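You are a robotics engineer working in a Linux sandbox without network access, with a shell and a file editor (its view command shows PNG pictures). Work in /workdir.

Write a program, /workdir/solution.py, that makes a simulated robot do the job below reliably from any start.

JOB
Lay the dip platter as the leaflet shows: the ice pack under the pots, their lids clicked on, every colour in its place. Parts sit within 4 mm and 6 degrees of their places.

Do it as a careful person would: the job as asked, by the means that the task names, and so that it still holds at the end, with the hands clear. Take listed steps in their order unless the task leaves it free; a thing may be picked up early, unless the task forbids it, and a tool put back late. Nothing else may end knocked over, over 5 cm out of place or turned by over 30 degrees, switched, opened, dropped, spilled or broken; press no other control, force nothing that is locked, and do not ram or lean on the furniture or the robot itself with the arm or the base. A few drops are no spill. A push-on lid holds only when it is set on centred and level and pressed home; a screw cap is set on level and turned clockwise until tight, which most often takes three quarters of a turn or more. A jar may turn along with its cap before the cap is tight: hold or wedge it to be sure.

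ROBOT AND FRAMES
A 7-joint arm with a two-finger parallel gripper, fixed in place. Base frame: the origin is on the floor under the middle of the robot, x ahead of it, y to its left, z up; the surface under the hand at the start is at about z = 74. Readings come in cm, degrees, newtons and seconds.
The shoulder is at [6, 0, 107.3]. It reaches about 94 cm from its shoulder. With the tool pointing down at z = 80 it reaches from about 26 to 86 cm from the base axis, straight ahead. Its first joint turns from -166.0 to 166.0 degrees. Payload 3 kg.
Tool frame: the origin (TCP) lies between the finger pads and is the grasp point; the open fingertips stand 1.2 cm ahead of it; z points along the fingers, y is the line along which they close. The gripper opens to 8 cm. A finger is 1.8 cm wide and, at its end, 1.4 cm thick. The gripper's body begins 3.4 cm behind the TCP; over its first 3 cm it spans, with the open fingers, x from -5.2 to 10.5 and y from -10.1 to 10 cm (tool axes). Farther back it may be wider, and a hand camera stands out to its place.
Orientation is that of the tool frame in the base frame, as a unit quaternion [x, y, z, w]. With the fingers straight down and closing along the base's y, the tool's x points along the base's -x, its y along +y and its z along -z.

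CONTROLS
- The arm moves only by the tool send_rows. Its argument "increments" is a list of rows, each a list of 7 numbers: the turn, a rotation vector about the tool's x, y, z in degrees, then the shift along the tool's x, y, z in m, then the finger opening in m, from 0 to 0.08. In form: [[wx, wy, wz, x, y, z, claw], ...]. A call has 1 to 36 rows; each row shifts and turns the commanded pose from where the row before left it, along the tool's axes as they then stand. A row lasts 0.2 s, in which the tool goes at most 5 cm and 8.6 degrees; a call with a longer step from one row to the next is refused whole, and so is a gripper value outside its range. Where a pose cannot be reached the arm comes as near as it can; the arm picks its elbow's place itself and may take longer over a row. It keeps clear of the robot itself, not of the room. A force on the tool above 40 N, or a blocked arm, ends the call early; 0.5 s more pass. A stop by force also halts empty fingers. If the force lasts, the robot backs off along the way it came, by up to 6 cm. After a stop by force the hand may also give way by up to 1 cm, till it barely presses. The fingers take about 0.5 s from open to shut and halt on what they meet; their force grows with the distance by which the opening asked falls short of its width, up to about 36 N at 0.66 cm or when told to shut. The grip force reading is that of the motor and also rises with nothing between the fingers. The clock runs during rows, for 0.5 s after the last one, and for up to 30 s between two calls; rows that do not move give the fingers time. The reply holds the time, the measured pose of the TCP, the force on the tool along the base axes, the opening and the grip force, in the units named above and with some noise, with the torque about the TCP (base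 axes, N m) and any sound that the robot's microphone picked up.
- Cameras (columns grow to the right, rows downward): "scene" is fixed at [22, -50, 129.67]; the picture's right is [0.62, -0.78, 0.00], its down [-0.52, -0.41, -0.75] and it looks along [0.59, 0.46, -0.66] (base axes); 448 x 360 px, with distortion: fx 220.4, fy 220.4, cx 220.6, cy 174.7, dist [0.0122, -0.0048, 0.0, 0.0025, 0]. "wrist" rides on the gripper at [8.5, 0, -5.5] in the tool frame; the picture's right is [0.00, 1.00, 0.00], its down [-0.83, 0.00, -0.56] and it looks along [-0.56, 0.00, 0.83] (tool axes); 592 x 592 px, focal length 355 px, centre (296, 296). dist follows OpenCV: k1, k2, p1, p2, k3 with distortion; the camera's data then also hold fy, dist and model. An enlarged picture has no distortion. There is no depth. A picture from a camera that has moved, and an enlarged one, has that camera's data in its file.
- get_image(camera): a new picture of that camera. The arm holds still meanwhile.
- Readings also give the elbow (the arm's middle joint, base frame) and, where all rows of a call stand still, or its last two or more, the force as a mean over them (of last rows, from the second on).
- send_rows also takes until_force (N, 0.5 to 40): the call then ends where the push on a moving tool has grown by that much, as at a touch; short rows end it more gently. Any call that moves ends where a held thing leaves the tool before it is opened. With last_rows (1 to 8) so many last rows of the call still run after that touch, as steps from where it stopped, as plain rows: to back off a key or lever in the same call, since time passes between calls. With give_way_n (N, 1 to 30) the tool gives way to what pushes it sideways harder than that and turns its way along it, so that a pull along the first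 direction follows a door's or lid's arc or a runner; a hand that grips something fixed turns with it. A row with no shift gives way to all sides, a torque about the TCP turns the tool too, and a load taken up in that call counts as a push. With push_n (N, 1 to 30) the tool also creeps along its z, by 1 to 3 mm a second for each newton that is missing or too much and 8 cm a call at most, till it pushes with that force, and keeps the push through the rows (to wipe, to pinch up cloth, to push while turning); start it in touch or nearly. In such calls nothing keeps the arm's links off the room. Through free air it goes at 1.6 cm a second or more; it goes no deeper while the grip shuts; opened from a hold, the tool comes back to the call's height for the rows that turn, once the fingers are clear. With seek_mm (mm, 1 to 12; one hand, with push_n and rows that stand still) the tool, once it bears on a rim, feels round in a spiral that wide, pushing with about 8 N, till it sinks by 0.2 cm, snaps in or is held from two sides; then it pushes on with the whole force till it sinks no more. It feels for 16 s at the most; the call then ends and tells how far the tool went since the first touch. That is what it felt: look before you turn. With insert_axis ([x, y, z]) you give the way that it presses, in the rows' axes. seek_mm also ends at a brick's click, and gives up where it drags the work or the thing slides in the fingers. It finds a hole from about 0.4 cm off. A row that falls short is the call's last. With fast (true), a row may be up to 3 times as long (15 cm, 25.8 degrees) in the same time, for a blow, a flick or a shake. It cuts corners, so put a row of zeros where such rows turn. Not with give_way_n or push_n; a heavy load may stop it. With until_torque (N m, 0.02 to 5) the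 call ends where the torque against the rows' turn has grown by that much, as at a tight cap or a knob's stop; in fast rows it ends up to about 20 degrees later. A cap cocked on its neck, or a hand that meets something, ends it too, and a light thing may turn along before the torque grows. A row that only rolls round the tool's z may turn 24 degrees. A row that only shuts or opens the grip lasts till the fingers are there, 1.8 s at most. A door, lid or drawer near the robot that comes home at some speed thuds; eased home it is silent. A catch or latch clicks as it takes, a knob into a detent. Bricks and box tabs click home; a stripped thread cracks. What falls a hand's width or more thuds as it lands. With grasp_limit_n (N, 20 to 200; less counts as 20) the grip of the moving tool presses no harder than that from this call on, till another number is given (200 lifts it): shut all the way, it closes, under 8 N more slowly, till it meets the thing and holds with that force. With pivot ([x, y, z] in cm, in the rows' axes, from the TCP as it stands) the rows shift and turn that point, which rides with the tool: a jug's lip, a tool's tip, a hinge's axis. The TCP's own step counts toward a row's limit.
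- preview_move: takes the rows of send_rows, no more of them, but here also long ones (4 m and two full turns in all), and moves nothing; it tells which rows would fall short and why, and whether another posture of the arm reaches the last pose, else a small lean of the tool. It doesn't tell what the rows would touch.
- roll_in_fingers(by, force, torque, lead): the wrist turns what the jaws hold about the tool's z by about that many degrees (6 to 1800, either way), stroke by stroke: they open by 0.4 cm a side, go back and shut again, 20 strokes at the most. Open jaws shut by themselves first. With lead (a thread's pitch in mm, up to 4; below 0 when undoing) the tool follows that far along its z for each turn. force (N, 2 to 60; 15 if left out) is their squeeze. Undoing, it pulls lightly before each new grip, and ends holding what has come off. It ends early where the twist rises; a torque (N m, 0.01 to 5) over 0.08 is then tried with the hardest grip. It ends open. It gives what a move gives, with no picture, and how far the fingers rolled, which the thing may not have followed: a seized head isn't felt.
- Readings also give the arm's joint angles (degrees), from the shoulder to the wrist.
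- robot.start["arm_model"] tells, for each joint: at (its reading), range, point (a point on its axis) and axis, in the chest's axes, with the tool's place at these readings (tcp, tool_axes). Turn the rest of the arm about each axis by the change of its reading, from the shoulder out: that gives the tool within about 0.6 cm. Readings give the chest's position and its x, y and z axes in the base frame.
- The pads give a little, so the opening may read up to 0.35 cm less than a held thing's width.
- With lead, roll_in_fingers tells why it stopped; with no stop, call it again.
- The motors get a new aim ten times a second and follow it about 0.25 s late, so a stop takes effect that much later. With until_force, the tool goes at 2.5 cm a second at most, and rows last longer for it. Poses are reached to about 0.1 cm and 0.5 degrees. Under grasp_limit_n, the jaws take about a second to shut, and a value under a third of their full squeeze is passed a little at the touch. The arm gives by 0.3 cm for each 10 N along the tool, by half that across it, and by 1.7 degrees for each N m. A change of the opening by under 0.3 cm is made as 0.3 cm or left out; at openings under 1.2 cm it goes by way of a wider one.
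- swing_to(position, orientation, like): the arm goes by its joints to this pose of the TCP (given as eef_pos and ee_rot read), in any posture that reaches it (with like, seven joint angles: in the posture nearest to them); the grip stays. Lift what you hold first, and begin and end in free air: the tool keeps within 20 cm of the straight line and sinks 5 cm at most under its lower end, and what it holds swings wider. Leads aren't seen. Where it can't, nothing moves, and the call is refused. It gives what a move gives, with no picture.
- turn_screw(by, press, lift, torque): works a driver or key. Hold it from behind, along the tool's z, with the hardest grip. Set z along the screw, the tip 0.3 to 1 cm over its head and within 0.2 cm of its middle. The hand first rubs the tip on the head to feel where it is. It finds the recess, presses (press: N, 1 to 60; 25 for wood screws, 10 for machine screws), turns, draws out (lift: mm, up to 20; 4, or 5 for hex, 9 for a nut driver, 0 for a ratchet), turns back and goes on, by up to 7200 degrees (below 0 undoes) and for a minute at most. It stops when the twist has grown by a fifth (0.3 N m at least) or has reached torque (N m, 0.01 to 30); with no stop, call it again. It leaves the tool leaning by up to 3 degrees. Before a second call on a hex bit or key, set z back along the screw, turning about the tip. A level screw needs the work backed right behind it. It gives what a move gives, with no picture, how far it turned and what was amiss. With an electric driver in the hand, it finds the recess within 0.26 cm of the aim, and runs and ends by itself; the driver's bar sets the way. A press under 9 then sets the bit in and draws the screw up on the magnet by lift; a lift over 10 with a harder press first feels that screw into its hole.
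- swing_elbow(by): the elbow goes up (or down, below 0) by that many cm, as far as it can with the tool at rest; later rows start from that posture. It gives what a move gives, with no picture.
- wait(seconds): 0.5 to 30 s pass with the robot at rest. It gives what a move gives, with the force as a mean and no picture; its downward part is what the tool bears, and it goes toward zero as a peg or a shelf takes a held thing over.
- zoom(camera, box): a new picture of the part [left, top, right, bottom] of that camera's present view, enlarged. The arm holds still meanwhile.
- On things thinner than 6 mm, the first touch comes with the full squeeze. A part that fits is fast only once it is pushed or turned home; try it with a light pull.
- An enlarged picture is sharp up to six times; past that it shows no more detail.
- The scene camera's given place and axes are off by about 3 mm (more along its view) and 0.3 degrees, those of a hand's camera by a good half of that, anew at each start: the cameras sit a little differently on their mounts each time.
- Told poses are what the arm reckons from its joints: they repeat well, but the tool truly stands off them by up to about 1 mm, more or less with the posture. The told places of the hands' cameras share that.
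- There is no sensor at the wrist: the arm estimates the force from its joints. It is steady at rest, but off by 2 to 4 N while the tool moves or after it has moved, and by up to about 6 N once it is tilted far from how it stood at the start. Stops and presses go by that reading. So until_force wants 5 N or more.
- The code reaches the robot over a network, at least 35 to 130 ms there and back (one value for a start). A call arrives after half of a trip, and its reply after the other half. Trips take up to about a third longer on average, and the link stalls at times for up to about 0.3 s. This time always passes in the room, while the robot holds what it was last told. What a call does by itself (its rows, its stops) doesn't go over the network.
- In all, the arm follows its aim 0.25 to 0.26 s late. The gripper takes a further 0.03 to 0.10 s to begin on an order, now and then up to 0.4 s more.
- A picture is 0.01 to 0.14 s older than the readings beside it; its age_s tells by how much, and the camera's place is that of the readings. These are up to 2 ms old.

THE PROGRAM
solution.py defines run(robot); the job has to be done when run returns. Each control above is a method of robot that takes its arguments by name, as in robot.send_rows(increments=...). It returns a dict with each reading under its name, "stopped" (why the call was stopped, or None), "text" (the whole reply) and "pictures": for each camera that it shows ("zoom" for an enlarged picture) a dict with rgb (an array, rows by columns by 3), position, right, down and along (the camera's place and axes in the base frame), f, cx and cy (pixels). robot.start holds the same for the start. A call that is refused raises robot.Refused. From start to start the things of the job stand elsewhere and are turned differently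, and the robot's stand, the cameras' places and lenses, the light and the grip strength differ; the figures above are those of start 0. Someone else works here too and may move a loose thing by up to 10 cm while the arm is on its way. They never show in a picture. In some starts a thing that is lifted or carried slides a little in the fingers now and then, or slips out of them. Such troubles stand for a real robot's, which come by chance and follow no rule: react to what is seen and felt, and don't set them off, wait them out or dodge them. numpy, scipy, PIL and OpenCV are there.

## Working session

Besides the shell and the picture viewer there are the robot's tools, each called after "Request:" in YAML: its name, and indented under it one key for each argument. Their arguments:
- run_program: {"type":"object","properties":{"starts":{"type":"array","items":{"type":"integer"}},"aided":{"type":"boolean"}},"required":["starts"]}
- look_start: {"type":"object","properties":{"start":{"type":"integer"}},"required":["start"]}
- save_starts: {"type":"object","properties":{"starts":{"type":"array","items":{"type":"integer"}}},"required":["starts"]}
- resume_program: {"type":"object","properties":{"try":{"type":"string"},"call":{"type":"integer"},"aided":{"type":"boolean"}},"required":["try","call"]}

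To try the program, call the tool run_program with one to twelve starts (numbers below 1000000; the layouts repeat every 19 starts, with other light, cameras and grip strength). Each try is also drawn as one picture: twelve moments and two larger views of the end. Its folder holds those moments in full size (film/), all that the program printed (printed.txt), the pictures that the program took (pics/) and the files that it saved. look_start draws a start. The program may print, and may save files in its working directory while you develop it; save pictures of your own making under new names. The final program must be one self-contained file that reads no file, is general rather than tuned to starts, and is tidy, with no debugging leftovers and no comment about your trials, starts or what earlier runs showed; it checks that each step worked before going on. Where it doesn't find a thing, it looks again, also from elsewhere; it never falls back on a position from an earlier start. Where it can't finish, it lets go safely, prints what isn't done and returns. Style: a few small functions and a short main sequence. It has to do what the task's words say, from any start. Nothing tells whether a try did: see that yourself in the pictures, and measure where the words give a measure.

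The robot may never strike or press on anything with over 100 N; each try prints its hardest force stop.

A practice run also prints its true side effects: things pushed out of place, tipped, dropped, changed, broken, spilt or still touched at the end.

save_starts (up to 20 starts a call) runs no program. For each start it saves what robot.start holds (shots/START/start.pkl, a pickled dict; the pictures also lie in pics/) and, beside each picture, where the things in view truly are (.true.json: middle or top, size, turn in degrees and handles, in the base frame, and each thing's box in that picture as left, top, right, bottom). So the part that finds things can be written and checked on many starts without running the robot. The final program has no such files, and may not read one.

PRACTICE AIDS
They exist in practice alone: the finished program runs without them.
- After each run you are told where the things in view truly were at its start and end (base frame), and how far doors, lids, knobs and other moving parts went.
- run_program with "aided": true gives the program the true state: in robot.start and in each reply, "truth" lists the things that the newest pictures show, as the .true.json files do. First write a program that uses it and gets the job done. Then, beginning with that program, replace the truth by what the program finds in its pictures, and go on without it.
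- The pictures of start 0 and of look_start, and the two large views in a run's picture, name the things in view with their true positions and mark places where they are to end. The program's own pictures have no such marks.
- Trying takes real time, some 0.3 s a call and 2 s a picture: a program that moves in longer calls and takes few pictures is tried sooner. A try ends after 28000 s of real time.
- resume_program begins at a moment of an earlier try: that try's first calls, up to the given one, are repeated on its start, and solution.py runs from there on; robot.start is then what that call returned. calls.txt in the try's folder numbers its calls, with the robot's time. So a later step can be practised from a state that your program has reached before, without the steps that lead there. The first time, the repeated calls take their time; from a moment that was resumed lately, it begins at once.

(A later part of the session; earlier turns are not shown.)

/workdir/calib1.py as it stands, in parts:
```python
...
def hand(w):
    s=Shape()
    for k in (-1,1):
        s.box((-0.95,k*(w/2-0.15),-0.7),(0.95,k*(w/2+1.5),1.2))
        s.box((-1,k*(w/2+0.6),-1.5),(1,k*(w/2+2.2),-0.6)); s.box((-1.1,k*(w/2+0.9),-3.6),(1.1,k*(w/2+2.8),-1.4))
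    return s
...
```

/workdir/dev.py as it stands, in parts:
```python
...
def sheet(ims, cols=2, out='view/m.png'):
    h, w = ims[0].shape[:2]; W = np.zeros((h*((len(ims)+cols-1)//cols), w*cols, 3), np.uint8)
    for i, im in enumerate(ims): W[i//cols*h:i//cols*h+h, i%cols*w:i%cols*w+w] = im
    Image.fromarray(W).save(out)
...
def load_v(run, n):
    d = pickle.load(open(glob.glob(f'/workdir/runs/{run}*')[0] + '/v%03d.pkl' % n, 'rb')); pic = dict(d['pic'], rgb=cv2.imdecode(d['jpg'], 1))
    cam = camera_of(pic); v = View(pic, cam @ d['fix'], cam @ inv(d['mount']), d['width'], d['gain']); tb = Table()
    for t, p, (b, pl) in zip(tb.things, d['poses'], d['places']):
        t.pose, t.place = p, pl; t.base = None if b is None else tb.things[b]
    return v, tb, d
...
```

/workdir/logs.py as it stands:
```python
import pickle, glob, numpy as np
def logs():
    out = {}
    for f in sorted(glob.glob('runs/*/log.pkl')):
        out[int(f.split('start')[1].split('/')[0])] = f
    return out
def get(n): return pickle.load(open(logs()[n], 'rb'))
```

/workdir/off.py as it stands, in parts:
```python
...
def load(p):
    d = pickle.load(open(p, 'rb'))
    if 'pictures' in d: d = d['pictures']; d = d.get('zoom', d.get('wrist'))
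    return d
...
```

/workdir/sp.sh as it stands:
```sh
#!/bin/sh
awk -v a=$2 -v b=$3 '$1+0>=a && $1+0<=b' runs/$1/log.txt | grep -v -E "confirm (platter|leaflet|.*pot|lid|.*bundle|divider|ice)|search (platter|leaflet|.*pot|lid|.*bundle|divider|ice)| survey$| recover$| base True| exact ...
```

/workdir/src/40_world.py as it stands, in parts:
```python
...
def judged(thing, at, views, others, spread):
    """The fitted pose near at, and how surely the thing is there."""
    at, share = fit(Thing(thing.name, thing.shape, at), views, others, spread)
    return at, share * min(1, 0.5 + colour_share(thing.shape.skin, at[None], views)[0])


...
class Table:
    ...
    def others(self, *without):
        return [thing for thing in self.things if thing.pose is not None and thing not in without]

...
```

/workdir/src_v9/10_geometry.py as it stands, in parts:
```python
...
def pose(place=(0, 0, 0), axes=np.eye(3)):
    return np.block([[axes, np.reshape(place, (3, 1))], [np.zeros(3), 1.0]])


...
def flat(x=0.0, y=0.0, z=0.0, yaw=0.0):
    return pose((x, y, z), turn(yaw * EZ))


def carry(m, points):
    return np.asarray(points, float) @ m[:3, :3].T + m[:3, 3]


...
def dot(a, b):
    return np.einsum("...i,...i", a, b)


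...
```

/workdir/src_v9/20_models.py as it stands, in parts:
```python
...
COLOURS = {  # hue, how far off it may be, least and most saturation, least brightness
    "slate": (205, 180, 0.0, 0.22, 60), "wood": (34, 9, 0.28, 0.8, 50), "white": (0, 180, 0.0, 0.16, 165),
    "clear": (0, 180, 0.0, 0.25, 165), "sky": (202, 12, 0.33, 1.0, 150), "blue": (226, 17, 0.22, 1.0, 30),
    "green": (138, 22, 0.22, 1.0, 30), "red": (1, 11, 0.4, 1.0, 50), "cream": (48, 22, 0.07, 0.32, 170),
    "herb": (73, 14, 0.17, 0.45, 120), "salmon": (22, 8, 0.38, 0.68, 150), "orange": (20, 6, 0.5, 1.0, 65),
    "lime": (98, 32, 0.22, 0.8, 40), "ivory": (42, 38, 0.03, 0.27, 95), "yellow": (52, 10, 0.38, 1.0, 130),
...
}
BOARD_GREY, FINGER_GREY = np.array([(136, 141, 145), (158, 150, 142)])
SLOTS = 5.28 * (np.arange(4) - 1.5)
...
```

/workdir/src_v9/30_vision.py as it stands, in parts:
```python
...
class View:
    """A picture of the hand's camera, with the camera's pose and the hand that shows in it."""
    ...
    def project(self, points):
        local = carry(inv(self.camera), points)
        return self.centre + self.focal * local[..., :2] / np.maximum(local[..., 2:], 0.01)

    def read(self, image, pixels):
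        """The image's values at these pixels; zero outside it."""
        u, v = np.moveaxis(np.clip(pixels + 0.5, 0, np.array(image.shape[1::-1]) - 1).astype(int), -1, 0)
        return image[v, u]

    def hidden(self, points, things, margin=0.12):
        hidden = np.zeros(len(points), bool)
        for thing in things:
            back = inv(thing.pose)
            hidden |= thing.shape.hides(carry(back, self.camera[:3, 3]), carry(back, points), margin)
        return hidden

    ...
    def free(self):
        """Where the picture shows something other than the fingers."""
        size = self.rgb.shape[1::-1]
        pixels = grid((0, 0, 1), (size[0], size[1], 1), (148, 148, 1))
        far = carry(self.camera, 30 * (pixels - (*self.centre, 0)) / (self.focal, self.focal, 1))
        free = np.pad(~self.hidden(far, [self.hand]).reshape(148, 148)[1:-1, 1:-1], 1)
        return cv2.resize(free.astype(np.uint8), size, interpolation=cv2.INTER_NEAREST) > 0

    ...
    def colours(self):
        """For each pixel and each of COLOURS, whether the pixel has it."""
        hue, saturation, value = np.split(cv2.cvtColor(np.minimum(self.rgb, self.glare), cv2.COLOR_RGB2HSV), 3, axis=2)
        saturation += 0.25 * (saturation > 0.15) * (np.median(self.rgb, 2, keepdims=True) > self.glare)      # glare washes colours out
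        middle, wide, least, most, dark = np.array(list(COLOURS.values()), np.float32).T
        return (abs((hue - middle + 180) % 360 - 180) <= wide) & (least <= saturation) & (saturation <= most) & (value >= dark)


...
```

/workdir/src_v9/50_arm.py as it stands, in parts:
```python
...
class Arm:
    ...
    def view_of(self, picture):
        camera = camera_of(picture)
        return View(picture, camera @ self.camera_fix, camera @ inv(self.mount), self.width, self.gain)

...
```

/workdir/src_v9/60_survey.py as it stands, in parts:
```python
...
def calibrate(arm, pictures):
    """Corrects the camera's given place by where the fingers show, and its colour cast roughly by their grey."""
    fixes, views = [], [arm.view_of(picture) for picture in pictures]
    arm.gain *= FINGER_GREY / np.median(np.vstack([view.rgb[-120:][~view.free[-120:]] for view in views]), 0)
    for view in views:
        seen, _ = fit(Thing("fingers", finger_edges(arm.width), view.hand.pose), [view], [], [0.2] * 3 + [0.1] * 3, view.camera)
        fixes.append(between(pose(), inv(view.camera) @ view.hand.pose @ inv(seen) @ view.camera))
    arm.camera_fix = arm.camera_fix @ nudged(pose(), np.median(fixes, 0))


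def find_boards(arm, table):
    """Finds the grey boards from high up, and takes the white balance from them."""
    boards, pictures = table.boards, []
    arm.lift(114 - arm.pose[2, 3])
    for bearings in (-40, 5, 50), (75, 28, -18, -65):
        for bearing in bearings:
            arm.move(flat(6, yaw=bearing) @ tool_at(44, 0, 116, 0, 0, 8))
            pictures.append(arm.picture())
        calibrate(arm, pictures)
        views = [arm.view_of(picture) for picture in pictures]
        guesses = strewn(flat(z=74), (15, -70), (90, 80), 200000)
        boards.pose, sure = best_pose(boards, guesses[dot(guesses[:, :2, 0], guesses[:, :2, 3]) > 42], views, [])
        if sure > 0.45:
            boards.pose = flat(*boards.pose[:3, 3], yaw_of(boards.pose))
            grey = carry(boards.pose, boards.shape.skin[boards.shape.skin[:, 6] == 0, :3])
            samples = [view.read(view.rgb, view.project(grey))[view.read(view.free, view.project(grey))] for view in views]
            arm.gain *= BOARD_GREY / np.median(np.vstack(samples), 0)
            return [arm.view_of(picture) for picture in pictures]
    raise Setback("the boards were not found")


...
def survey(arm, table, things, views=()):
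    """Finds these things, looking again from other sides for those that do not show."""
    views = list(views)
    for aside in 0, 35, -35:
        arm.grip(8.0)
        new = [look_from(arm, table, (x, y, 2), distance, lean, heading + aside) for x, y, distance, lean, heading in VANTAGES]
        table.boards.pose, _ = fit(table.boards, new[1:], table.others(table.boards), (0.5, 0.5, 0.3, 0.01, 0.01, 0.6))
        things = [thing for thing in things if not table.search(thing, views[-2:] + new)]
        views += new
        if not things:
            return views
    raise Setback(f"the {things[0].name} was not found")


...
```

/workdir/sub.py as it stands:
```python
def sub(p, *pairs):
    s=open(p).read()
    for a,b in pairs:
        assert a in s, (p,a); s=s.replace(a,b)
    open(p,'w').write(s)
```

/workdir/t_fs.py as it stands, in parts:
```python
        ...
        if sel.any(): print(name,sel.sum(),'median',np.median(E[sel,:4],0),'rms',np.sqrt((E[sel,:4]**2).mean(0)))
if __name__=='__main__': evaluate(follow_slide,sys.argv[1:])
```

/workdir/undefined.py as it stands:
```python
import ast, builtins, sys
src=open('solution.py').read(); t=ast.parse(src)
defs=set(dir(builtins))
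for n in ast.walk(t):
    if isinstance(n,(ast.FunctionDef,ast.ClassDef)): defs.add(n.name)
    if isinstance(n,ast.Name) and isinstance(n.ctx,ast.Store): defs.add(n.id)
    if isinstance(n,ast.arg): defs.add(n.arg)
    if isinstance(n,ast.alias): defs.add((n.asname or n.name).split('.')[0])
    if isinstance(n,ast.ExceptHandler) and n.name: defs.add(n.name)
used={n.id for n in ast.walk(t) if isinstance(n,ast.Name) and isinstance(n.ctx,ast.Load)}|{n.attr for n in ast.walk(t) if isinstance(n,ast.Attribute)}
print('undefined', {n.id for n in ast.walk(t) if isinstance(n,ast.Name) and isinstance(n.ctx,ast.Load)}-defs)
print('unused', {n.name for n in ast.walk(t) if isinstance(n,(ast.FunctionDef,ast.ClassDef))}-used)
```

Request:
run_program:
  starts: [115,116,117,118]
  aided: true

```text
start 115: the program ran to its end; ended at 2824 s after 1421 calls; force stops 1, the hardest at 40 N; side effects: none; picture: runs/038_start115/film.png
truly, at the start (base frame, cm): bamboo platter middle [68.1, 5.5, 76.4], turned -90.0 degrees; ice pack middle [66.7, 36.0, 75.7], turned -90.0 degrees; pot holder middle [75.5, 36.0, 77.2], turned -90.0 degrees; blue dip pot middle [75.8, -13.0, 77.4], turned -176.0 degrees; green dip pot middle [75.8, -20.6, 77.4], turned -91.0 degrees; red dip pot middle [75.9, -30.0, 77.4], turned -90.0 degrees; dip spoon middle [76.1, -36.5, 80.4], turned -90.0 degrees; dip spoon middle [68.6, -36.5, 80.4], turned -90.0 degrees; white divider middle [60.5, 42.5, 76.2], turned -90.0 degrees; white divider middle [60.5, 29.5, 76.2], turned -90.0 degrees; white divider middle [56.5, 42.5, 76.2], turned -90.0 degrees; white divider middle [56.5, 29.5, 76.2], turned -90.0 degrees; carrot bundle middle [57.5, -37.1, 76.5], turned 22.0 degrees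; cucumber bundle middle [39.8, -28.3, 75.7], turned -15.0 degrees; red pepper bundle middle [60.7, -24.9, 76.5], turned 2.0 degrees; white radish bundle middle [58.7, -14.0, 76.5], turned -90.0 degrees
truly, at the end (base frame, cm): bamboo platter middle [67.6, 4.9, 76.4], turned -87.0 degrees; pot holder middle [72.6, 5.1, 79.4], turned -87.0 degrees; blue dip pot middle [72.7, 5.1, 79.2], turned -51.0 degrees; green dip pot middle [72.4, 13.8, 79.2], turned -100.0 degrees; red dip pot middle [72.9, -3.7, 79.2], turned -81.0 degrees; dip spoon middle [76.1, -36.5, 80.4], turned -90.0 degrees; white divider middle [62.7, 12.6, 76.2], turned -177.0 degrees; white divider middle [62.9, 7.4, 76.2], turned -177.0 degrees; white divider middle [63.2, -3.3, 76.2], turned -178.0 degrees; white divider middle [63.0, 2.1, 76.2], turned -177.0 degrees; carrot bundle middle [62.3, 15.3, 76.5], turned 92.0 degrees; cucumber bundle middle [62.6, 10.0, 76.5], turned 92.0 degrees; red pepper bundle middle [62.7, 4.8, 76.5], turned 93.0 degrees; white radish bundle middle [63.2, -0.6, 76.6], turned -88.0 degrees; baby corn bundle middle [63.3, -5.9, 76.6], turned -87.0 degrees; clear pot lid middle [72.4, 13.8, 81.7], turned -156.0 degrees
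spoon: dropped on purpose
spoon: no grasp was free, so it was drawn aside
spoon: no grasp was free, so it was drawn aside
spoon: no grasp was free, so it was drawn aside
spoon: the fingers did not close on it
spoon: the fingers did not close on it
spoon: the fingers did not close on it
spoon: the fingers did not close on it
spoon: the fingers did not close on it
spoon: dropped on purpose
spoon: the fingers cannot get at it
spoon: the fingers cannot get at it
spoon: the fingers cannot get at it
spoon: the fingers cannot get at it
spoon: the fingers cannot get at it
spoon: the fingers cannot get at it
spoon: the fingers cannot get at it
FAILED too many recoveries
The platter is laid.
pics 271 calls 1421 real 3056

start 116: the program ran to its end; ended at 1235 s after 738 calls; force stops 0; side effects: none; picture: runs/038_start116/film.png
truly, at the start (base frame, cm): bamboo platter middle [68.1, 10.5, 76.4], turned -90.0 degrees; ice pack middle [66.7, 41.0, 75.7], turned -90.0 degrees; pot holder middle [75.5, 41.0, 77.2], turned -90.0 degrees; blue dip pot middle [75.9, -10.0, 77.4], turned -90.0 degrees; green dip pot middle [75.9, -17.5, 77.4], turned -90.0 degrees; red dip pot middle [75.9, -25.0, 77.4], turned -90.0 degrees; dip spoon middle [76.1, -31.5, 80.4], turned -90.0 degrees; dip spoon middle [68.6, -31.5, 80.4], turned -90.0 degrees; white divider middle [60.5, 47.5, 76.2], turned -90.0 degrees; white divider middle [60.5, 34.5, 76.2], turned -90.0 degrees; white divider middle [56.5, 47.5, 76.2], turned -90.0 degrees; white divider middle [56.5, 34.5, 76.2], turned -90.0 degrees; carrot bundle middle [49.4, -29.8, 75.7], turned -168.0 degrees; cucumber bundle middle [58.9, -32.9, 76.5], turned 6.0 degrees; red pepper bundle middle [58.7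, -14.5, 76.5], turned -90.0 degrees; white radish bundle middle [58.7, -9.0, 76.5], turned -90.0 degrees
truly, at the end (base frame, cm): bamboo platter middle [68.1, 10.5, 76.4], turned -90.0 degrees; pot holder middle [73.3, 10.6, 79.4], turned -90.0 degrees; blue dip pot middle [73.4, 10.5, 79.2], turned -81.0 degrees; green dip pot middle [73.3, 19.2, 79.2], turned -85.0 degrees; red dip pot middle [73.5, 1.7, 79.2], turned 56.0 degrees; dip spoon middle [76.1, -31.5, 80.4], turned -90.0 degrees; dip spoon middle [73.3, 15.1, 82.2], turned -90.0 degrees; white divider middle [63.5, 18.5, 76.2], turned -180.0 degrees; white divider middle [63.5, 13.2, 76.2], turned 180.0 degrees; white divider middle [63.5, 7.8, 76.2], turned 180.0 degrees; white divider middle [63.4, 2.6, 76.2], turned 180.0 degrees; carrot bundle middle [63.6, 21.1, 76.5], turned -90.0 degrees; cucumber bundle middle [63.6, 15.7, 76.5], turned 91.0 degrees; red pepper bundle middle [63.5, 10.4, 76.5], turned -90.0 degrees; white radish bundle middle [63.4, 5.1, 76.6], turned -90.0 degrees; baby corn bundle middle [63.6, -0.1, 76.6], turned -89.0 degrees
spoon: dropped on purpose
spoon: dropped on purpose
spoon: the arm fell short
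FAILED the spoon is lost
The platter is laid.
pics 125 calls 738 real 1380

start 117: the program ran to its end; ended at 2532 s after 1355 calls; force stops 0; side effects: none; picture: runs/038_start117/film.png
truly, at the start (base frame, cm): bamboo platter middle [68.1, 15.5, 76.4], turned -90.0 degrees; ice pack middle [66.7, 46.0, 75.7], turned -90.0 degrees; pot holder middle [75.5, 46.0, 77.2], turned -90.0 degrees; blue dip pot middle [75.9, -5.0, 77.4], turned -90.0 degrees; green dip pot middle [78.6, -12.0, 77.4], turned 6.0 degrees; red dip pot middle [82.2, -19.9, 77.0], turned 152.0 degrees; dip spoon middle [76.1, -26.5, 80.4], turned -90.0 degrees; dip spoon middle [68.6, -26.5, 80.4], turned -90.0 degrees; white divider middle [60.5, 52.5, 76.2], turned -90.0 degrees; white divider middle [60.5, 39.5, 76.2], turned -90.0 degrees; white divider middle [56.5, 52.5, 76.2], turned -90.0 degrees; white divider middle [56.5, 39.5, 76.2], turned -90.0 degrees; carrot bundle middle [48.1, -27.4, 75.7], turned 10.0 degrees; cucumber bundle middle [58.7, -26.0, 76.5], turned -90.0 degrees; red pepper bundle middle [58.7, -9.5, 76.5], turned -90.0 degrees; white radish bundle middle [58.7, -4.0, 76.5], turned -90.0 degrees
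truly, at the end (base frame, cm): bamboo platter middle [67.7, 15.5, 76.4], turned -90.0 degrees; pot holder middle [72.9, 15.4, 79.4], turned -90.0 degrees; blue dip pot middle [72.8, 15.5, 79.2], turned -105.0 degrees; green dip pot middle [72.9, 24.4, 79.2], turned 8.0 degrees; red dip pot middle [73.0, 6.6, 79.2], turned -145.0 degrees; dip spoon middle [72.8, 11.0, 82.2], turned -89.0 degrees; white divider middle [63.1, 23.4, 76.2], turned -180.0 degrees; white divider middle [63.2, 18.2, 76.2], turned 180.0 degrees; white divider middle [63.1, 7.6, 76.2], turned 180.0 degrees; white divider middle [63.0, 12.9, 76.2], turned 0.0 degrees; carrot bundle middle [48.1, -27.4, 75.7], turned 10.0 degrees; cucumber bundle middle [58.7, -26.0, 76.6], turned -90.0 degrees; red pepper bundle middle [58.7, -12.9, 76.6], turned 89.0 degrees; white radish bundle middle [58.6, -0.2, 76.3], turned 90.0 degrees; baby corn bundle middle [60.7, -8.2, 76.6], turned -96.0 degrees; clear pot lid middle [72.9, 24.4, 81.7], turned -92.0 degrees
spoon: dropped on purpose
spoon: dropped on purpose
spoon: it does not go in
FAILED the spoon is lost
spoon: dropped on purpose
spoon: dropped on purpose
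divider: it slipped out of the fingers
corn bundle: it slipped out of the fingers
FAILED too many recoveries
The platter is laid.
pics 251 calls 1355 real 2662

start 118: the program ran to its end; ended at 180 s after 87 calls; force stops 0; side effects: none; picture: runs/038_start118/film.png
truly, at the start (base frame, cm): bamboo platter middle [68.1, 20.5, 76.4], turned -90.0 degrees; ice pack middle [66.7, 51.0, 75.7], turned -90.0 degrees; pot holder middle [75.5, 51.0, 77.2], turned -90.0 degrees; blue dip pot middle [75.9, 0.0, 77.4], turned -90.0 degrees; green dip pot middle [75.9, -7.5, 77.4], turned -90.0 degrees; red dip pot middle [75.9, -15.0, 77.4], turned -90.0 degrees; dip spoon middle [76.1, -21.5, 80.4], turned -90.0 degrees; dip spoon middle [68.6, -21.5, 80.4], turned -90.0 degrees; white divider middle [60.5, 57.5, 76.2], turned -90.0 degrees; white divider middle [60.5, 44.5, 76.2], turned -90.0 degrees; white divider middle [56.5, 57.5, 76.2], turned -90.0 degrees; white divider middle [56.5, 44.5, 76.2], turned -90.0 degrees; carrot bundle middle [58.7, -10.0, 76.5], turned -90.0 degrees; cucumber bundle middle [58.7, -21.0, 76.5], turned -90.0 degrees; red pepper bundle middle [58.7, -4.5, 76.5], turned -90.0 degrees; white radish bundle middle [58.7, 1.0, 76.5], turned -90.0 degrees
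truly, at the end (base frame, cm): bamboo platter middle [68.1, 20.5, 76.4], turned -90.0 degrees; ice pack middle [66.7, 51.0, 75.7], turned -90.0 degrees; pot holder middle [75.5, 51.0, 77.2], turned -90.0 degrees; blue dip pot middle [75.9, 0.0, 77.4], turned -90.0 degrees; green dip pot middle [75.9, -7.5, 77.4], turned -90.0 degrees; red dip pot middle [75.9, -15.0, 77.4], turned -90.0 degrees; dip spoon middle [76.1, -21.5, 80.4], turned -90.0 degrees; dip spoon middle [68.6, -21.5, 80.4], turned -90.0 degrees; white divider middle [60.5, 57.5, 76.2], turned -90.0 degrees; white divider middle [60.5, 44.5, 76.2], turned -90.0 degrees; white divider middle [56.5, 57.5, 76.2], turned -90.0 degrees; white divider middle [56.5, 44.5, 76.2], turned -90.0 degrees; carrot bundle middle [58.7, -10.0, 76.5], turned -90.0 degrees; cucumber bundle middle [58.7, -21.0, 76.5], turned -90.0 degrees; red pepper bundle middle [58.7, -4.5, 76.5], turned -90.0 degrees; white radish bundle middle [58.7, 1.0, 76.5], turned -90.0 degrees
Not finished: the radish bundle was not found. Not laid: ice pack, pot holder, green pot, blue pot, red pot, lid, lid, lid, spoon, spoon, divider, divider, divider, divider, carrot bundle, cucumber bundle, pepper bundle, radish bundle, corn bundle.
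pics 21 calls 87 real 320
```

```bash
cd /workdir; grep -E "search .*bundle" runs/038_start118/log.txt | cut -c1-130; python - <<'EOF'
from dev import *
ims=[]
for n in (8,14,20):
    v,tb,d=load_v('038_start118',n); ims.append(cv2.resize(np.clip(v.rgb,0,255).astype(np.uint8),(500,500)))
    at=flat(58.7,1.0,74.8,0); sk=tb.things[20].shape.skin; px=v.project(carry(at,sk[:,:3]))
    print(n,v.read(v.free,px).sum(),cv2.cvtColor(np.minimum(v.read(v.rgb,px),v.glare)[None],cv2.COLOR_RGB2HSV)[0][::3].round(2).tolist(), judged(tb.things[20],at,[v],[tb.boards],(0.3,0.3,0.1,1,1,2))[1])
print(d['gain'])
sheet(ims,3)
EOF
```

```text
  9 c35 t50 search carrot bundle True [0.69, 0.7, 0.7] [ -9.48 -30.58   0.8 ] ERR [-0.04 -0.11  0.04] yaw -0.1 tilt 0/0
  9 c35 t50 search cucumber bundle True [0.61, 0.64, 0.65] [ -9.43 -41.61   0.8 ] ERR [ 0.01 -0.13  0.04] yaw 0.1 tilt 0/0
  9 c35 t50 search pepper bundle True [0.72, 0.72, 0.72] [ -9.5  -25.07   0.8 ] ERR [-0.06 -0.1   0.04] yaw 0.1 tilt 0/0
  9 c35 t50 search radish bundle False [0.32, 0.35, 0.35, 0.34, 0.4, 0.35, 0.28, 0.32] None 
  9 c35 t50 search corn bundle True [0.77, 0.77, 0.75] [-19.46 -30.99   0.  ] 
 15 c60 t115 search radish bundle False [0.31, 0.36, 0.24, 0.44, 0.24, 0.38, 0.24, 0.37] None 
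 21 c85 t163 search radish bundle False [0.37, 0.29, 0.14, 0.11, 0.34, 0.31, 0.13, 0.33] None 
8 12 [[93.16000366210938, 0.03999999910593033, 158.60000610351562], [78.26000213623047, 0.05999999865889549, 127.63999938964844], [162.50999450683594, 0.03999999910593033, 187.99000549316406], [171.32000732421875, 0.029999999329447746, 185.5500030517578]] 0.43078249032153915
14 12 [[173.36000061035156, 0.03999999910593033, 133.0399932861328], [181.5500030517578, 0.03999999910593033, 117.73999786376953], [158.25, 0.03999999910593033, 165.24000549316406], [152.2100067138672, 0.03999999910593033, 138.05999755859375]] 0.4130864201547788
20 12 [[118.5199966430664, 0.029999999329447746, 252.1699981689453], [90.29000091552734, 0.03999999910593033, 245.3300018310547], [187.50999450683594, 0.03999999910593033, 259.80999755859375], [180.0, 0.029999999329447746, 259.80999755859375]] 0.427292125317944
[1.02 1.07 1.1 ]
```

View /workdir/view/m.png

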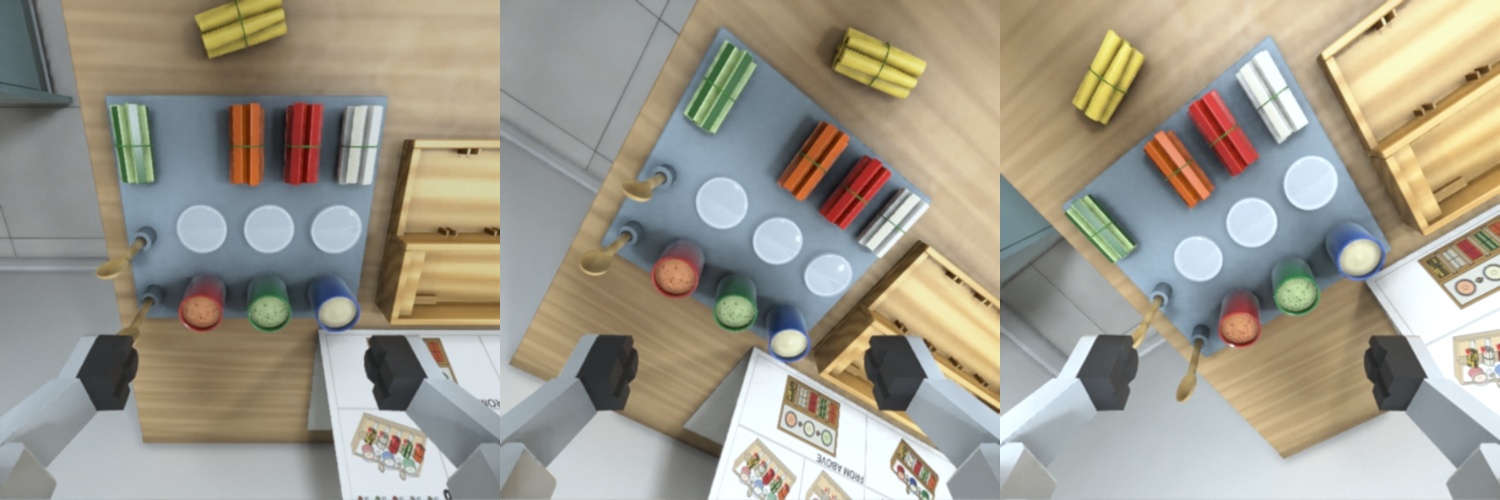

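```bash
cd /workdir && cat > t_wb2.py <<'EOF'
from dev import *
rows=[]; seen=set(); names=list(COLOURS)
for r in sorted(glob.glob('runs/0[1-3]*'),reverse=True):
    run=os.path.basename(r); st=int(run.split('start')[1])
    if st in seen or st in (111,45) or not os.path.exists(r+'/v011.pkl'): continue
    try: H=[load_v(run,n) for n in (1,2,3)]; L=[load_v(run,n) for n in range(4,10)]; tb=load_v(run,11)[1]
    except Exception: continue
    if abs(H[1][0].hand.pose[2,3]-116)>1: continue
    seen.add(st)
    if st==118: tb.things[20].pose=flat(58.7,1.0,74.8,0)
    raw=lambda l: cv2.GaussianBlur(np.float32(cv2.imdecode(l[2]['jpg'],1)),(0,0),0.8)
    def fing(S): return np.median(np.vstack([raw(l)[-120:][~l[0].free[-120:]] for l in S]),0)
    def board(S):
        g=carry(tb.boards.pose,tb.boards.shape.skin[:24,:3]); return np.median(np.vstack([l[0].read(raw(l),l[0].project(g))[l[0].read(l[0].free,l[0].project(g))] for l in S]),0)
    samples={}; R=[raw(l) for l in L]
    for t in tb.things[1:]:
        if t.pose is None: continue
        sk=t.shape.skin; P=carry(t.pose,sk[:,:3])
        for (v,_,_),im in zip(L,R):
            px=v.project(P); ok=v.read(v.free,px)&(dot(v.camera[:3,3]-P,sk[:,3:6]@t.pose[:3,:3].T)>=0)&~v.hidden(P,tb.others(t,tb.boards),0)
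            for c in set(sk[:,6]): samples.setdefault((t.name.split()[-1] if names[int(c)] in('white','wood') else '',names[int(c)]),[]).append(v.read(im,px)[ok&(sk[:,6]==c)])
    rows.append((st,board(H),fing(H),board(L),fing(L),{k:np.vstack(s) for k,s in samples.items()}))
pickle.dump(rows,open('wb.pkl','wb'))
EOF
python t_wb2.py; cat > t_wb3.py <<'EOF'
from dev import *
rows=pickle.load(open('wb.pkl','rb')); names=list(COLOURS)
def share(c,gain,name):
    v=View.__new__(View); v.rgb=np.float32(c*gain)[None]; v.glare=255*np.float32(gain.min()); return v.colours[0,:,names.index(name)].mean()
BH,FH,BL,FL=(np.array([r[k] for r in rows]) for k in (1,2,3,4))
FG=np.median(FH*BOARD_GREY/BH,0); print(len(rows),'finger grey',FG)
chroma=lambda g,ref: g/g.mean(1)[:,None]*ref.mean(1)[:,None]
G={'board':BOARD_GREY/BH,'finger':FG/FH,'fchroma':chroma(FG/FH,BOARD_GREY/BH),'mean':np.sqrt(BOARD_GREY/BH*FG/FH)}
if __name__=='__main__':
  for k in rows[0][5]:
    out='%-14s'%' '.join(k)
    for n,g in G.items():
        s=np.array([share(r[5][k],g[i],k[1]) for i,r in enumerate(rows) if len(r[5].get(k,()))]); out+=' | %s %.2f %.2f %.2f'%(n[:2],s.min(),np.percentile(s,10),np.median(s))
    print(out)
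  for n,g in G.items():
    w=np.array([np.median(r[5]['','ivory'],0)*g[i] for i,r in enumerate(rows)]); print(n,'radish logB/R',np.percentile(np.log(w[:,2]/w[:,0]),(0,10,50,90,100)),'logG/R',np.percentile(np.log(w[:,1]/w[:,0]),(0,10,50,90,100)))
EOF
python t_wb3.py
```

```text
49 finger grey [145.6  141.39 135.32]
platter wood   | bo 0.66 0.83 0.95 | fi 0.78 0.82 0.96 | fc 0.78 0.82 0.96 | me 0.78 0.84 0.95
leaflet white  | bo 0.54 0.61 0.77 | fi 0.50 0.61 0.77 | fc 0.53 0.61 0.78 | me 0.54 0.62 0.77
 sky           | bo 0.70 0.84 0.94 | fi 0.75 0.81 0.95 | fc 0.75 0.81 0.94 | me 0.75 0.85 0.95
holder white   | bo 0.81 0.96 1.00 | fi 0.79 0.97 1.00 | fc 0.81 0.97 1.00 | me 0.79 0.97 1.00
 herb          | bo 0.20 0.78 1.00 | fi 0.50 0.80 1.00 | fc 0.50 0.80 1.00 | me 0.50 0.80 1.00
 green         | bo 0.25 0.61 0.85 | fi 0.25 0.62 0.87 | fc 0.25 0.62 0.87 | me 0.25 0.61 0.87
 cream         | bo 0.27 0.55 0.73 | fi 0.33 0.60 0.73 | fc 0.33 0.60 0.73 | me 0.55 0.61 0.73
 blue          | bo 0.61 0.75 0.86 | fi 0.61 0.76 0.86 | fc 0.61 0.76 0.86 | me 0.61 0.75 0.86
 salmon        | bo 0.50 0.78 1.00 | fi 0.50 0.78 1.00 | fc 0.50 0.78 1.00 | me 0.50 0.78 1.00
 red           | bo 0.64 0.79 0.92 | fi 0.61 0.79 0.91 | fc 0.61 0.79 0.91 | me 0.61 0.79 0.91
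 clear         | bo 0.76 0.90 1.00 | fi 0.84 0.88 1.00 | fc 0.66 0.88 1.00 | me 0.84 0.92 1.00
spoon wood     | bo 0.67 0.90 1.00 | fi 0.80 0.96 1.00 | fc 0.80 0.96 1.00 | me 0.80 0.96 1.00
divider white  | bo 0.35 0.46 0.54 | fi 0.35 0.45 0.54 | fc 0.34 0.46 0.53 | me 0.35 0.46 0.54
 orange        | bo 0.25 0.49 1.00 | fi 0.17 0.50 1.00 | fc 0.17 0.50 1.00 | me 0.17 0.50 1.00
 lime          | bo 0.24 0.93 1.00 | fi 0.58 1.00 1.00 | fc 0.58 1.00 1.00 | me 0.52 0.95 1.00
 ivory         | bo 0.03 0.71 0.97 | fi 0.81 0.86 0.96 | fc 0.81 0.86 0.97 | me 0.67 0.86 0.97
 yellow        | bo 0.08 0.49 0.83 | fi 0.32 0.67 0.89 | fc 0.32 0.67 0.88 | me 0.32 0.58 0.88Traceback (most recent call last):
  File "/workdir/t_wb3.py", line 16, in <module>
    w=np.array([np.median(r[5]['','ivory'],0)*g[i] for i,r in enumerate(rows)]); print(n,'radish logB/R',np.percentile(np.log(w[:,2]/w[:,0]),(0,10,50,90,100)),'logG/R',np.percentile(np.log(w[:,1]/w[:,0]),(0,10,50,90,100)))
                          ~~~~^^^^^^^^^^^^
KeyError: ('', 'ivory')
```

```bash
cd /workdir && cat > /tmp/e8.py <<'EOF'
exec(open('sub.py').read())
sub('src/20_models.py',("BOARD_GREY, FINGER_GREY = np.array([(136, 141, 145), (158, 150, 142)])","FINGER_GREY = np.array([146, 141, 135])"))
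sub('src/60_survey.py',
 ("and its colour cast roughly by their grey","and its colours by their grey"),
 ('''"""Finds the grey boards from high up, and takes the white balance from them."""''','''"""Finds the grey boards from high up."""'''),
 ('''            grey = carry(boards.pose, boards.shape.skin[boards.shape.skin[:, 6] == 0, :3])
            samples = [view.read(view.rgb, view.project(grey))[view.read(view.free, view.project(grey))] for view in views]
            arm.gain *= BOARD_GREY / np.median(np.vstack(samples), 0)
            return [arm.view_of(picture) for picture in pictures]
''','''            return views
'''))
EOF
python /tmp/e8.py; cat > t_wb4.py <<'EOF'
from dev import *
rows=pickle.load(open('wb.pkl','rb')); names=list(COLOURS)
def look(c,gain,name):
    v=View.__new__(View); v.rgb=np.float32(c*gain)[None]; v.glare=255*np.float32(gain.min())
    h=cv2.cvtColor(np.minimum(v.rgb,v.glare),cv2.COLOR_RGB2HSV)[0]
    return v.colours[0,:,names.index(name)].mean(), h
for name in sys.argv[1:]:
    S=sorted(((*look(r[5]['',name],FINGER_GREY/r[2],name),r[0]) for r in rows if len(r[5].get(('',name),()))),key=lambda s:s[0])
    A=np.vstack([s[1] for s in S]); A[:,0]=(A[:,0]+90)%360-90
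    print(name,COLOURS[name],'all: hue',np.percentile(A[:,0],(3,25,50,75,97)).round(),'sat',np.percentile(A[:,1],(3,25,50,75,97)))
    for q,h,st in S[:4]: print('   ',st,'%.2f'%q,'n',len(h),'hue',np.percentile((h[:,0]+90)%360-90,(15,50,85)).round(),'sat',np.percentile(h[:,1],(15,50,85)),'val',np.percentile(h[:,2],(15,50,85)).round())
EOF
python t_wb4.py orange yellow lime ivory red
```

```text
orange (20, 6, 0.5, 1.0, 65) all: hue [20. 21. 23. 24. 31.] sat [0.67 0.76 0.8  0.83 0.89]
    108 0.17 n 12 hue [26. 28. 30.] sat [0.73 0.77 0.81] val [194. 195. 195.]
    44 0.42 n 24 hue [21. 28. 31.] sat [0.66 0.74 0.81] val [204. 212. 212.]
    40 0.42 n 24 hue [23. 29. 31.] sat [0.72 0.75 0.82] val [154. 215. 239.]
    117 0.44 n 18 hue [21. 27. 27.] sat [0.73 0.75 0.83] val [126. 228. 228.]
yellow (52, 10, 0.38, 1.0, 130) all: hue [44. 46. 51. 59. 61.] sat [0.24 0.42 0.54 0.61 0.67]
    46 0.32 n 19 hue [47. 60. 61.] sat [0.22 0.33 0.6 ] val [193. 226. 226.]
    47 0.47 n 15 hue [44. 59. 60.] sat [0.31 0.39 0.59] val [190. 224. 225.]
    51 0.50 n 24 hue [45. 50. 60.] sat [0.33 0.58 0.65] val [122. 174. 201.]
    112 0.67 n 21 hue [55. 60. 60.] sat [0.34 0.41 0.51] val [226. 232. 233.]
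lime (98, 32, 0.22, 0.8, 40) all: hue [ 72.  78.  83. 105. 110.] sat [0.24 0.31 0.36 0.48 0.56]
    108 0.58 n 19 hue [67. 76. 83.] sat [0.19 0.28 0.35] val [136. 171. 195.]
    49 0.83 n 24 hue [ 77.  84. 101.] sat [0.23 0.37 0.39] val [119. 145. 176.]
    51 0.86 n 21 hue [77. 81. 86.] sat [0.23 0.29 0.35] val [108. 146. 199.]
    60 0.95 n 19 hue [77. 80. 82.] sat [0.27 0.32 0.36] val [127. 162. 214.]
ivory (42, 38, 0.03, 0.27, 95) all: hue [32. 36. 38. 42. 62.] sat [0.06 0.11 0.14 0.17 0.22]
    60 0.83 n 36 hue [36. 41. 44.] sat [0.1  0.17 0.23] val [ 93. 151. 186.]
    53 0.83 n 36 hue [34. 37. 40.] sat [0.13 0.17 0.2 ] val [ 93. 123. 171.]
    46 0.83 n 36 hue [40. 49. 79.] sat [0.06 0.09 0.17] val [155. 179. 205.]
    116 0.86 n 36 hue [33. 35. 46.] sat [0.1  0.16 0.2 ] val [115. 153. 192.]
red (1, 11, 0.4, 1.0, 50) all: hue [-1.  2.  3.  4. 18.] sat [0.31 0.67 0.74 0.78 0.84]
    68 0.61 n 28 hue [ 3.  3. 30.] sat [0.12 0.72 0.82] val [115. 159. 200.]
    106 0.77 n 30 hue [ 0.  3. 16.] sat [0.47 0.76 0.8 ] val [109. 155. 241.]
    69 0.77 n 26 hue [ 1.  2. 20.] sat [0.17 0.73 0.8 ] val [126. 221. 247.]
    49 0.79 n 28 hue [0. 2. 6.] sat [0.52 0.73 0.81] val [107. 168. 228.]
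```

```bash
cd /workdir && python - <<'EOF'
exec(open('sub.py').read())
sub('src/30_vision.py',("      # glare washes colours out\n","      # glare washes colours out\n        hue -= 6 * (saturation > 0.6) * (self.rgb[..., :1] > 0.98 * self.glare)                             # and turns orange yellowish\n"))
EOF
python t_wb4.py orange | head -3; ./sp.sh 038_start116 44 100 | grep -v "confirm spoon True.*-42\." | cut -c1-135 | head -30
```

```text
orange (20, 6, 0.5, 1.0, 65) all: hue [20. 21. 23. 24. 31.] sat [0.67 0.76 0.8  0.83 0.89]
    107 0.75 n 24 hue [21. 27. 33.] sat [0.62 0.77 0.82] val [174. 199. 200.]
    59 0.83 n 24 hue [24. 25. 30.] sat [0.73 0.77 0.81] val [167. 219. 225.]
 44 confirm spoon True [..0.63] [ 0.45 -41.95 0.8 ] ERR [ 0.05 -0.02 -0.03] yaw 0.1 tilt 0/0 
 44 plan spoon pick [90. -0. -0.] put [90. 0. -0.] open 1.9
 45 DROP spoon [ -0.48 -36.63 6.4 ]
 45 !! put_down dropped on purpose
 51 search spoon True [..0.81] [ 0.77 -37.8 1.25] ERR [ 0.05 -0.09 -0.03] yaw -0.0 tilt 90/90
 53 confirm spoon True [0.87, 0.88, 0.84] [ 0.73 -37.71 1.25] ERR [ 0.01 0. -0.03] yaw -0.1 tilt 90/90 
 53 plan spoon PARK pick [90. 0. -0.] put [90. -0. -0.] open 4.4
 55 confirm spoon True [0.86, 0.86, 0.82] [ 0.77 -37.72 1.25] ERR [ 0.04 -0.01 -0.02] yaw 0.0 tilt 90/90 
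 55 plan spoon PARK pick [90. 0. -0.] put [90. -0. -0.] open 4.4
 57 inhand q 0.88 n 1 0.88 w 2.27 ERR [ 0.06 -0.11 0.01] yaw 0.5 tilt 90/90
 57 go_in -0.01999999999999602 dz 0.05
 58 confirm spoon True [0.82, 0.83, 0.76] [-22.5 3.46 0.45] ERR [ 0.03 -0.01 -0.03] yaw -0.4 tilt 90/90 
 58 CHECK spoon off 29.22 81.0
 58 plan spoon pick [ 90. -45. 0.] put [ -0. -0. -45.] open 4.4
 60 confirm spoon True [0.82, 0.84, 0.78] [-22.45 3.49 0.45] ERR [ 0.08 0.02 -0.03] yaw -0.3 tilt 90/90 
 60 plan spoon pick [ 90. -45. 0.] put [ -0. -0. -45.] open 4.4
 62 inhand q 0.87 n 1 0.87 w 2.24 ERR [-0.07 0.03 -0.01] yaw -9.6 tilt 0/0
 62 POKE True depth 4.2 at [ 0.07 0.01 -0.03]
 62 go_in 0 dz -0.03
 63 confirm spoon True [..0.66] [5.02 4.44 2.54] ERR [-0.04 0.01 -0.04] yaw -9.1 tilt 1/1 off 0.22 0.7
 63 CHECK spoon off 0.14 0.7
 63 RECOVERED 1
 63 plan spoon PARK pick [90. 0. -1.] put [-45. -0. -0.] open 2.9
 65 confirm spoon True [..0.59] [5.1 4.38 2.55] ERR [ 0.04 -0.03 -0.02] yaw 0.7 tilt 1/1 off 0.12 0.6
 65 plan spoon PARK pick [100. 0. -1.] put [-45. -0. -0.] open 2.9
 67 inhand q 0.74 n 1 0.74 w 0.77 ERR [-0.02 0.09 -0.03] yaw -0.2 tilt 0/1
 68 STICKS True 5
 68 POKE True depth 2.2 at [ 0.03 -0.02 0.05]
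 68 go_in 0 dz -0.05
 69 confirm spoon True [..0.47] [ 0.43 -41.95 0.79] ERR [-0.01 0.11 0.02] yaw -0.0 tilt 1/0 
```

Request:
save_starts:
  starts: [300,301,302,303,304,305,306,307,308,309,310,311,312,313,314,315,316,317,318,319]

```text
shots/300: start.pkl, pics/000_scene.true.json, pics/000_wrist.true.json
shots/301: start.pkl, pics/000_scene.true.json, pics/000_wrist.true.json
shots/302: start.pkl, pics/000_scene.true.json, pics/000_wrist.true.json
shots/303: start.pkl, pics/000_scene.true.json, pics/000_wrist.true.json
shots/304: start.pkl, pics/000_scene.true.json, pics/000_wrist.true.json
shots/305: start.pkl, pics/000_scene.true.json, pics/000_wrist.true.json
shots/306: start.pkl, pics/000_scene.true.json, pics/000_wrist.true.json
shots/307: start.pkl, pics/000_scene.true.json, pics/000_wrist.true.json
shots/308: start.pkl, pics/000_scene.true.json, pics/000_wrist.true.json
shots/309: start.pkl, pics/000_scene.true.json, pics/000_wrist.true.json
shots/310: start.pkl, pics/000_scene.true.json, pics/000_wrist.true.json
shots/311: start.pkl, pics/000_scene.true.json, pics/000_wrist.true.json
shots/312: start.pkl, pics/000_scene.true.json, pics/000_wrist.true.json
shots/313: start.pkl, pics/000_scene.true.json, pics/000_wrist.true.json
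shots/314: start.pkl, pics/000_scene.true.json, pics/000_wrist.true.json
shots/315: start.pkl, pics/000_scene.true.json, pics/000_wrist.true.json
shots/316: start.pkl, pics/000_scene.true.json, pics/000_wrist.true.json
shots/317: start.pkl, pics/000_scene.true.json, pics/000_wrist.true.json
shots/318: start.pkl, pics/000_scene.true.json, pics/000_wrist.true.json
shots/319: start.pkl, pics/000_scene.true.json, pics/000_wrist.true.json
```

```bash
cd /workdir && ls && wc -l src/*.py && cat build.sh sp.sh lg.sh
```

```text
a.txt
b.txt
build.sh
c_finger.py
c_holder.py
c_plat.py
c_right.py
calib1.py
collect.py
dev.py
dev7.py
drops.py
e1.py
ed.py
ex1.py
ex2.py
ex3.py
ex4.py
ex5.py
exlib.py
hooks.py
lg.sh
lib0.py
logs.py
mk_resume.py
mont.py
off.py
pics
plain.py
q.py
q2.py
runs
sheet.py
shots
solution.py
sp.sh
spoon_items.pkl
src
src_v1
src_v2
src_v3
src_v4
src_v5
src_v6
src_v7
src_v8
src_v9
start0
sub.py
t_acc.py
t_all.py
t_base.py
t_bd.py
t_bun.py
t_catch.py
t_cf.py
t_chain.py
t_close.py
t_col.py
t_div.py
t_div7.py
t_ds.py
t_edge.py
t_far.py
t_fing.py
t_first.py
t_fs.py
t_fs2.py
t_fs3.py
t_h.py
t_hand.py
t_leaf.py
t_lost.py
t_lost7.py
t_mc.py
t_parts.py
t_ph.py
t_ph2.py
t_plan.py
t_pose.py
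t_ratio.py
t_reach.py
t_ring.py
t_seat.py
t_sl.py
t_slips.py
t_sp.py
t_spm.py
t_std.py
t_stuck.py
t_surv.py
t_tr.py
t_up.py
t_v.py
t_wb.py
t_wb2.py
t_wb3.py
t_wb4.py
t_x.py
t_y.py
undefined.py
view
wb.pkl
   12 src/00_head.py
  156 src/10_geometry.py
  141 src/20_models.py
   95 src/25_things.py
  249 src/30_vision.py
  188 src/40_world.py
  153 src/50_arm.py
   96 src/60_survey.py
  161 src/70_plan.py
  439 src/80_job.py
 1690 total
#!/bin/sh
cd /workdir; cat src/[0-9]*.py > solution.py
[ "$1" = dev ] && cat hooks.py >> solution.py
[ -n "$2" ] && { echo "_DROP = dict($2)" >> solution.py; cat drops.py >> solution.py; }
python undefined.py; wc -l solution.py
#!/bin/sh
awk -v a=$2 -v b=$3 '$1+0>=a && $1+0<=b' runs/$1/log.txt | grep -v -E "confirm (platter|leaflet|.*pot|lid|.*bundle|divider|ice)|search (platter|leaflet|.*pot|lid|.*bundle|divider|ice)| survey$| recover$| base True| exact|send_rows stopped in row|  lower|!! (pick_up|go_in|move_ex)" | sed -E 's/ c[0-9]+ t[0-9]+//; s/\[(0\.[0-9]+, ){3,}/[../; s/ +/ /g; s/clock.*//' | cut -c1-150 | uniq
#!/bin/sh
# lg.sh RUN FROM TO [name] : log lines between two pictures, without the confirms of other things
awk -v a=$2 -v b=$3 -v n="$4" '$1+0>=a && $1+0<=b && !($4=="confirm" && (n=="" || index($0,n)==0)) && $4!="survey" && $4!="exact" {print}' runs/$1*/log.txt | cut -c1-${W:-165} | uniq
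```

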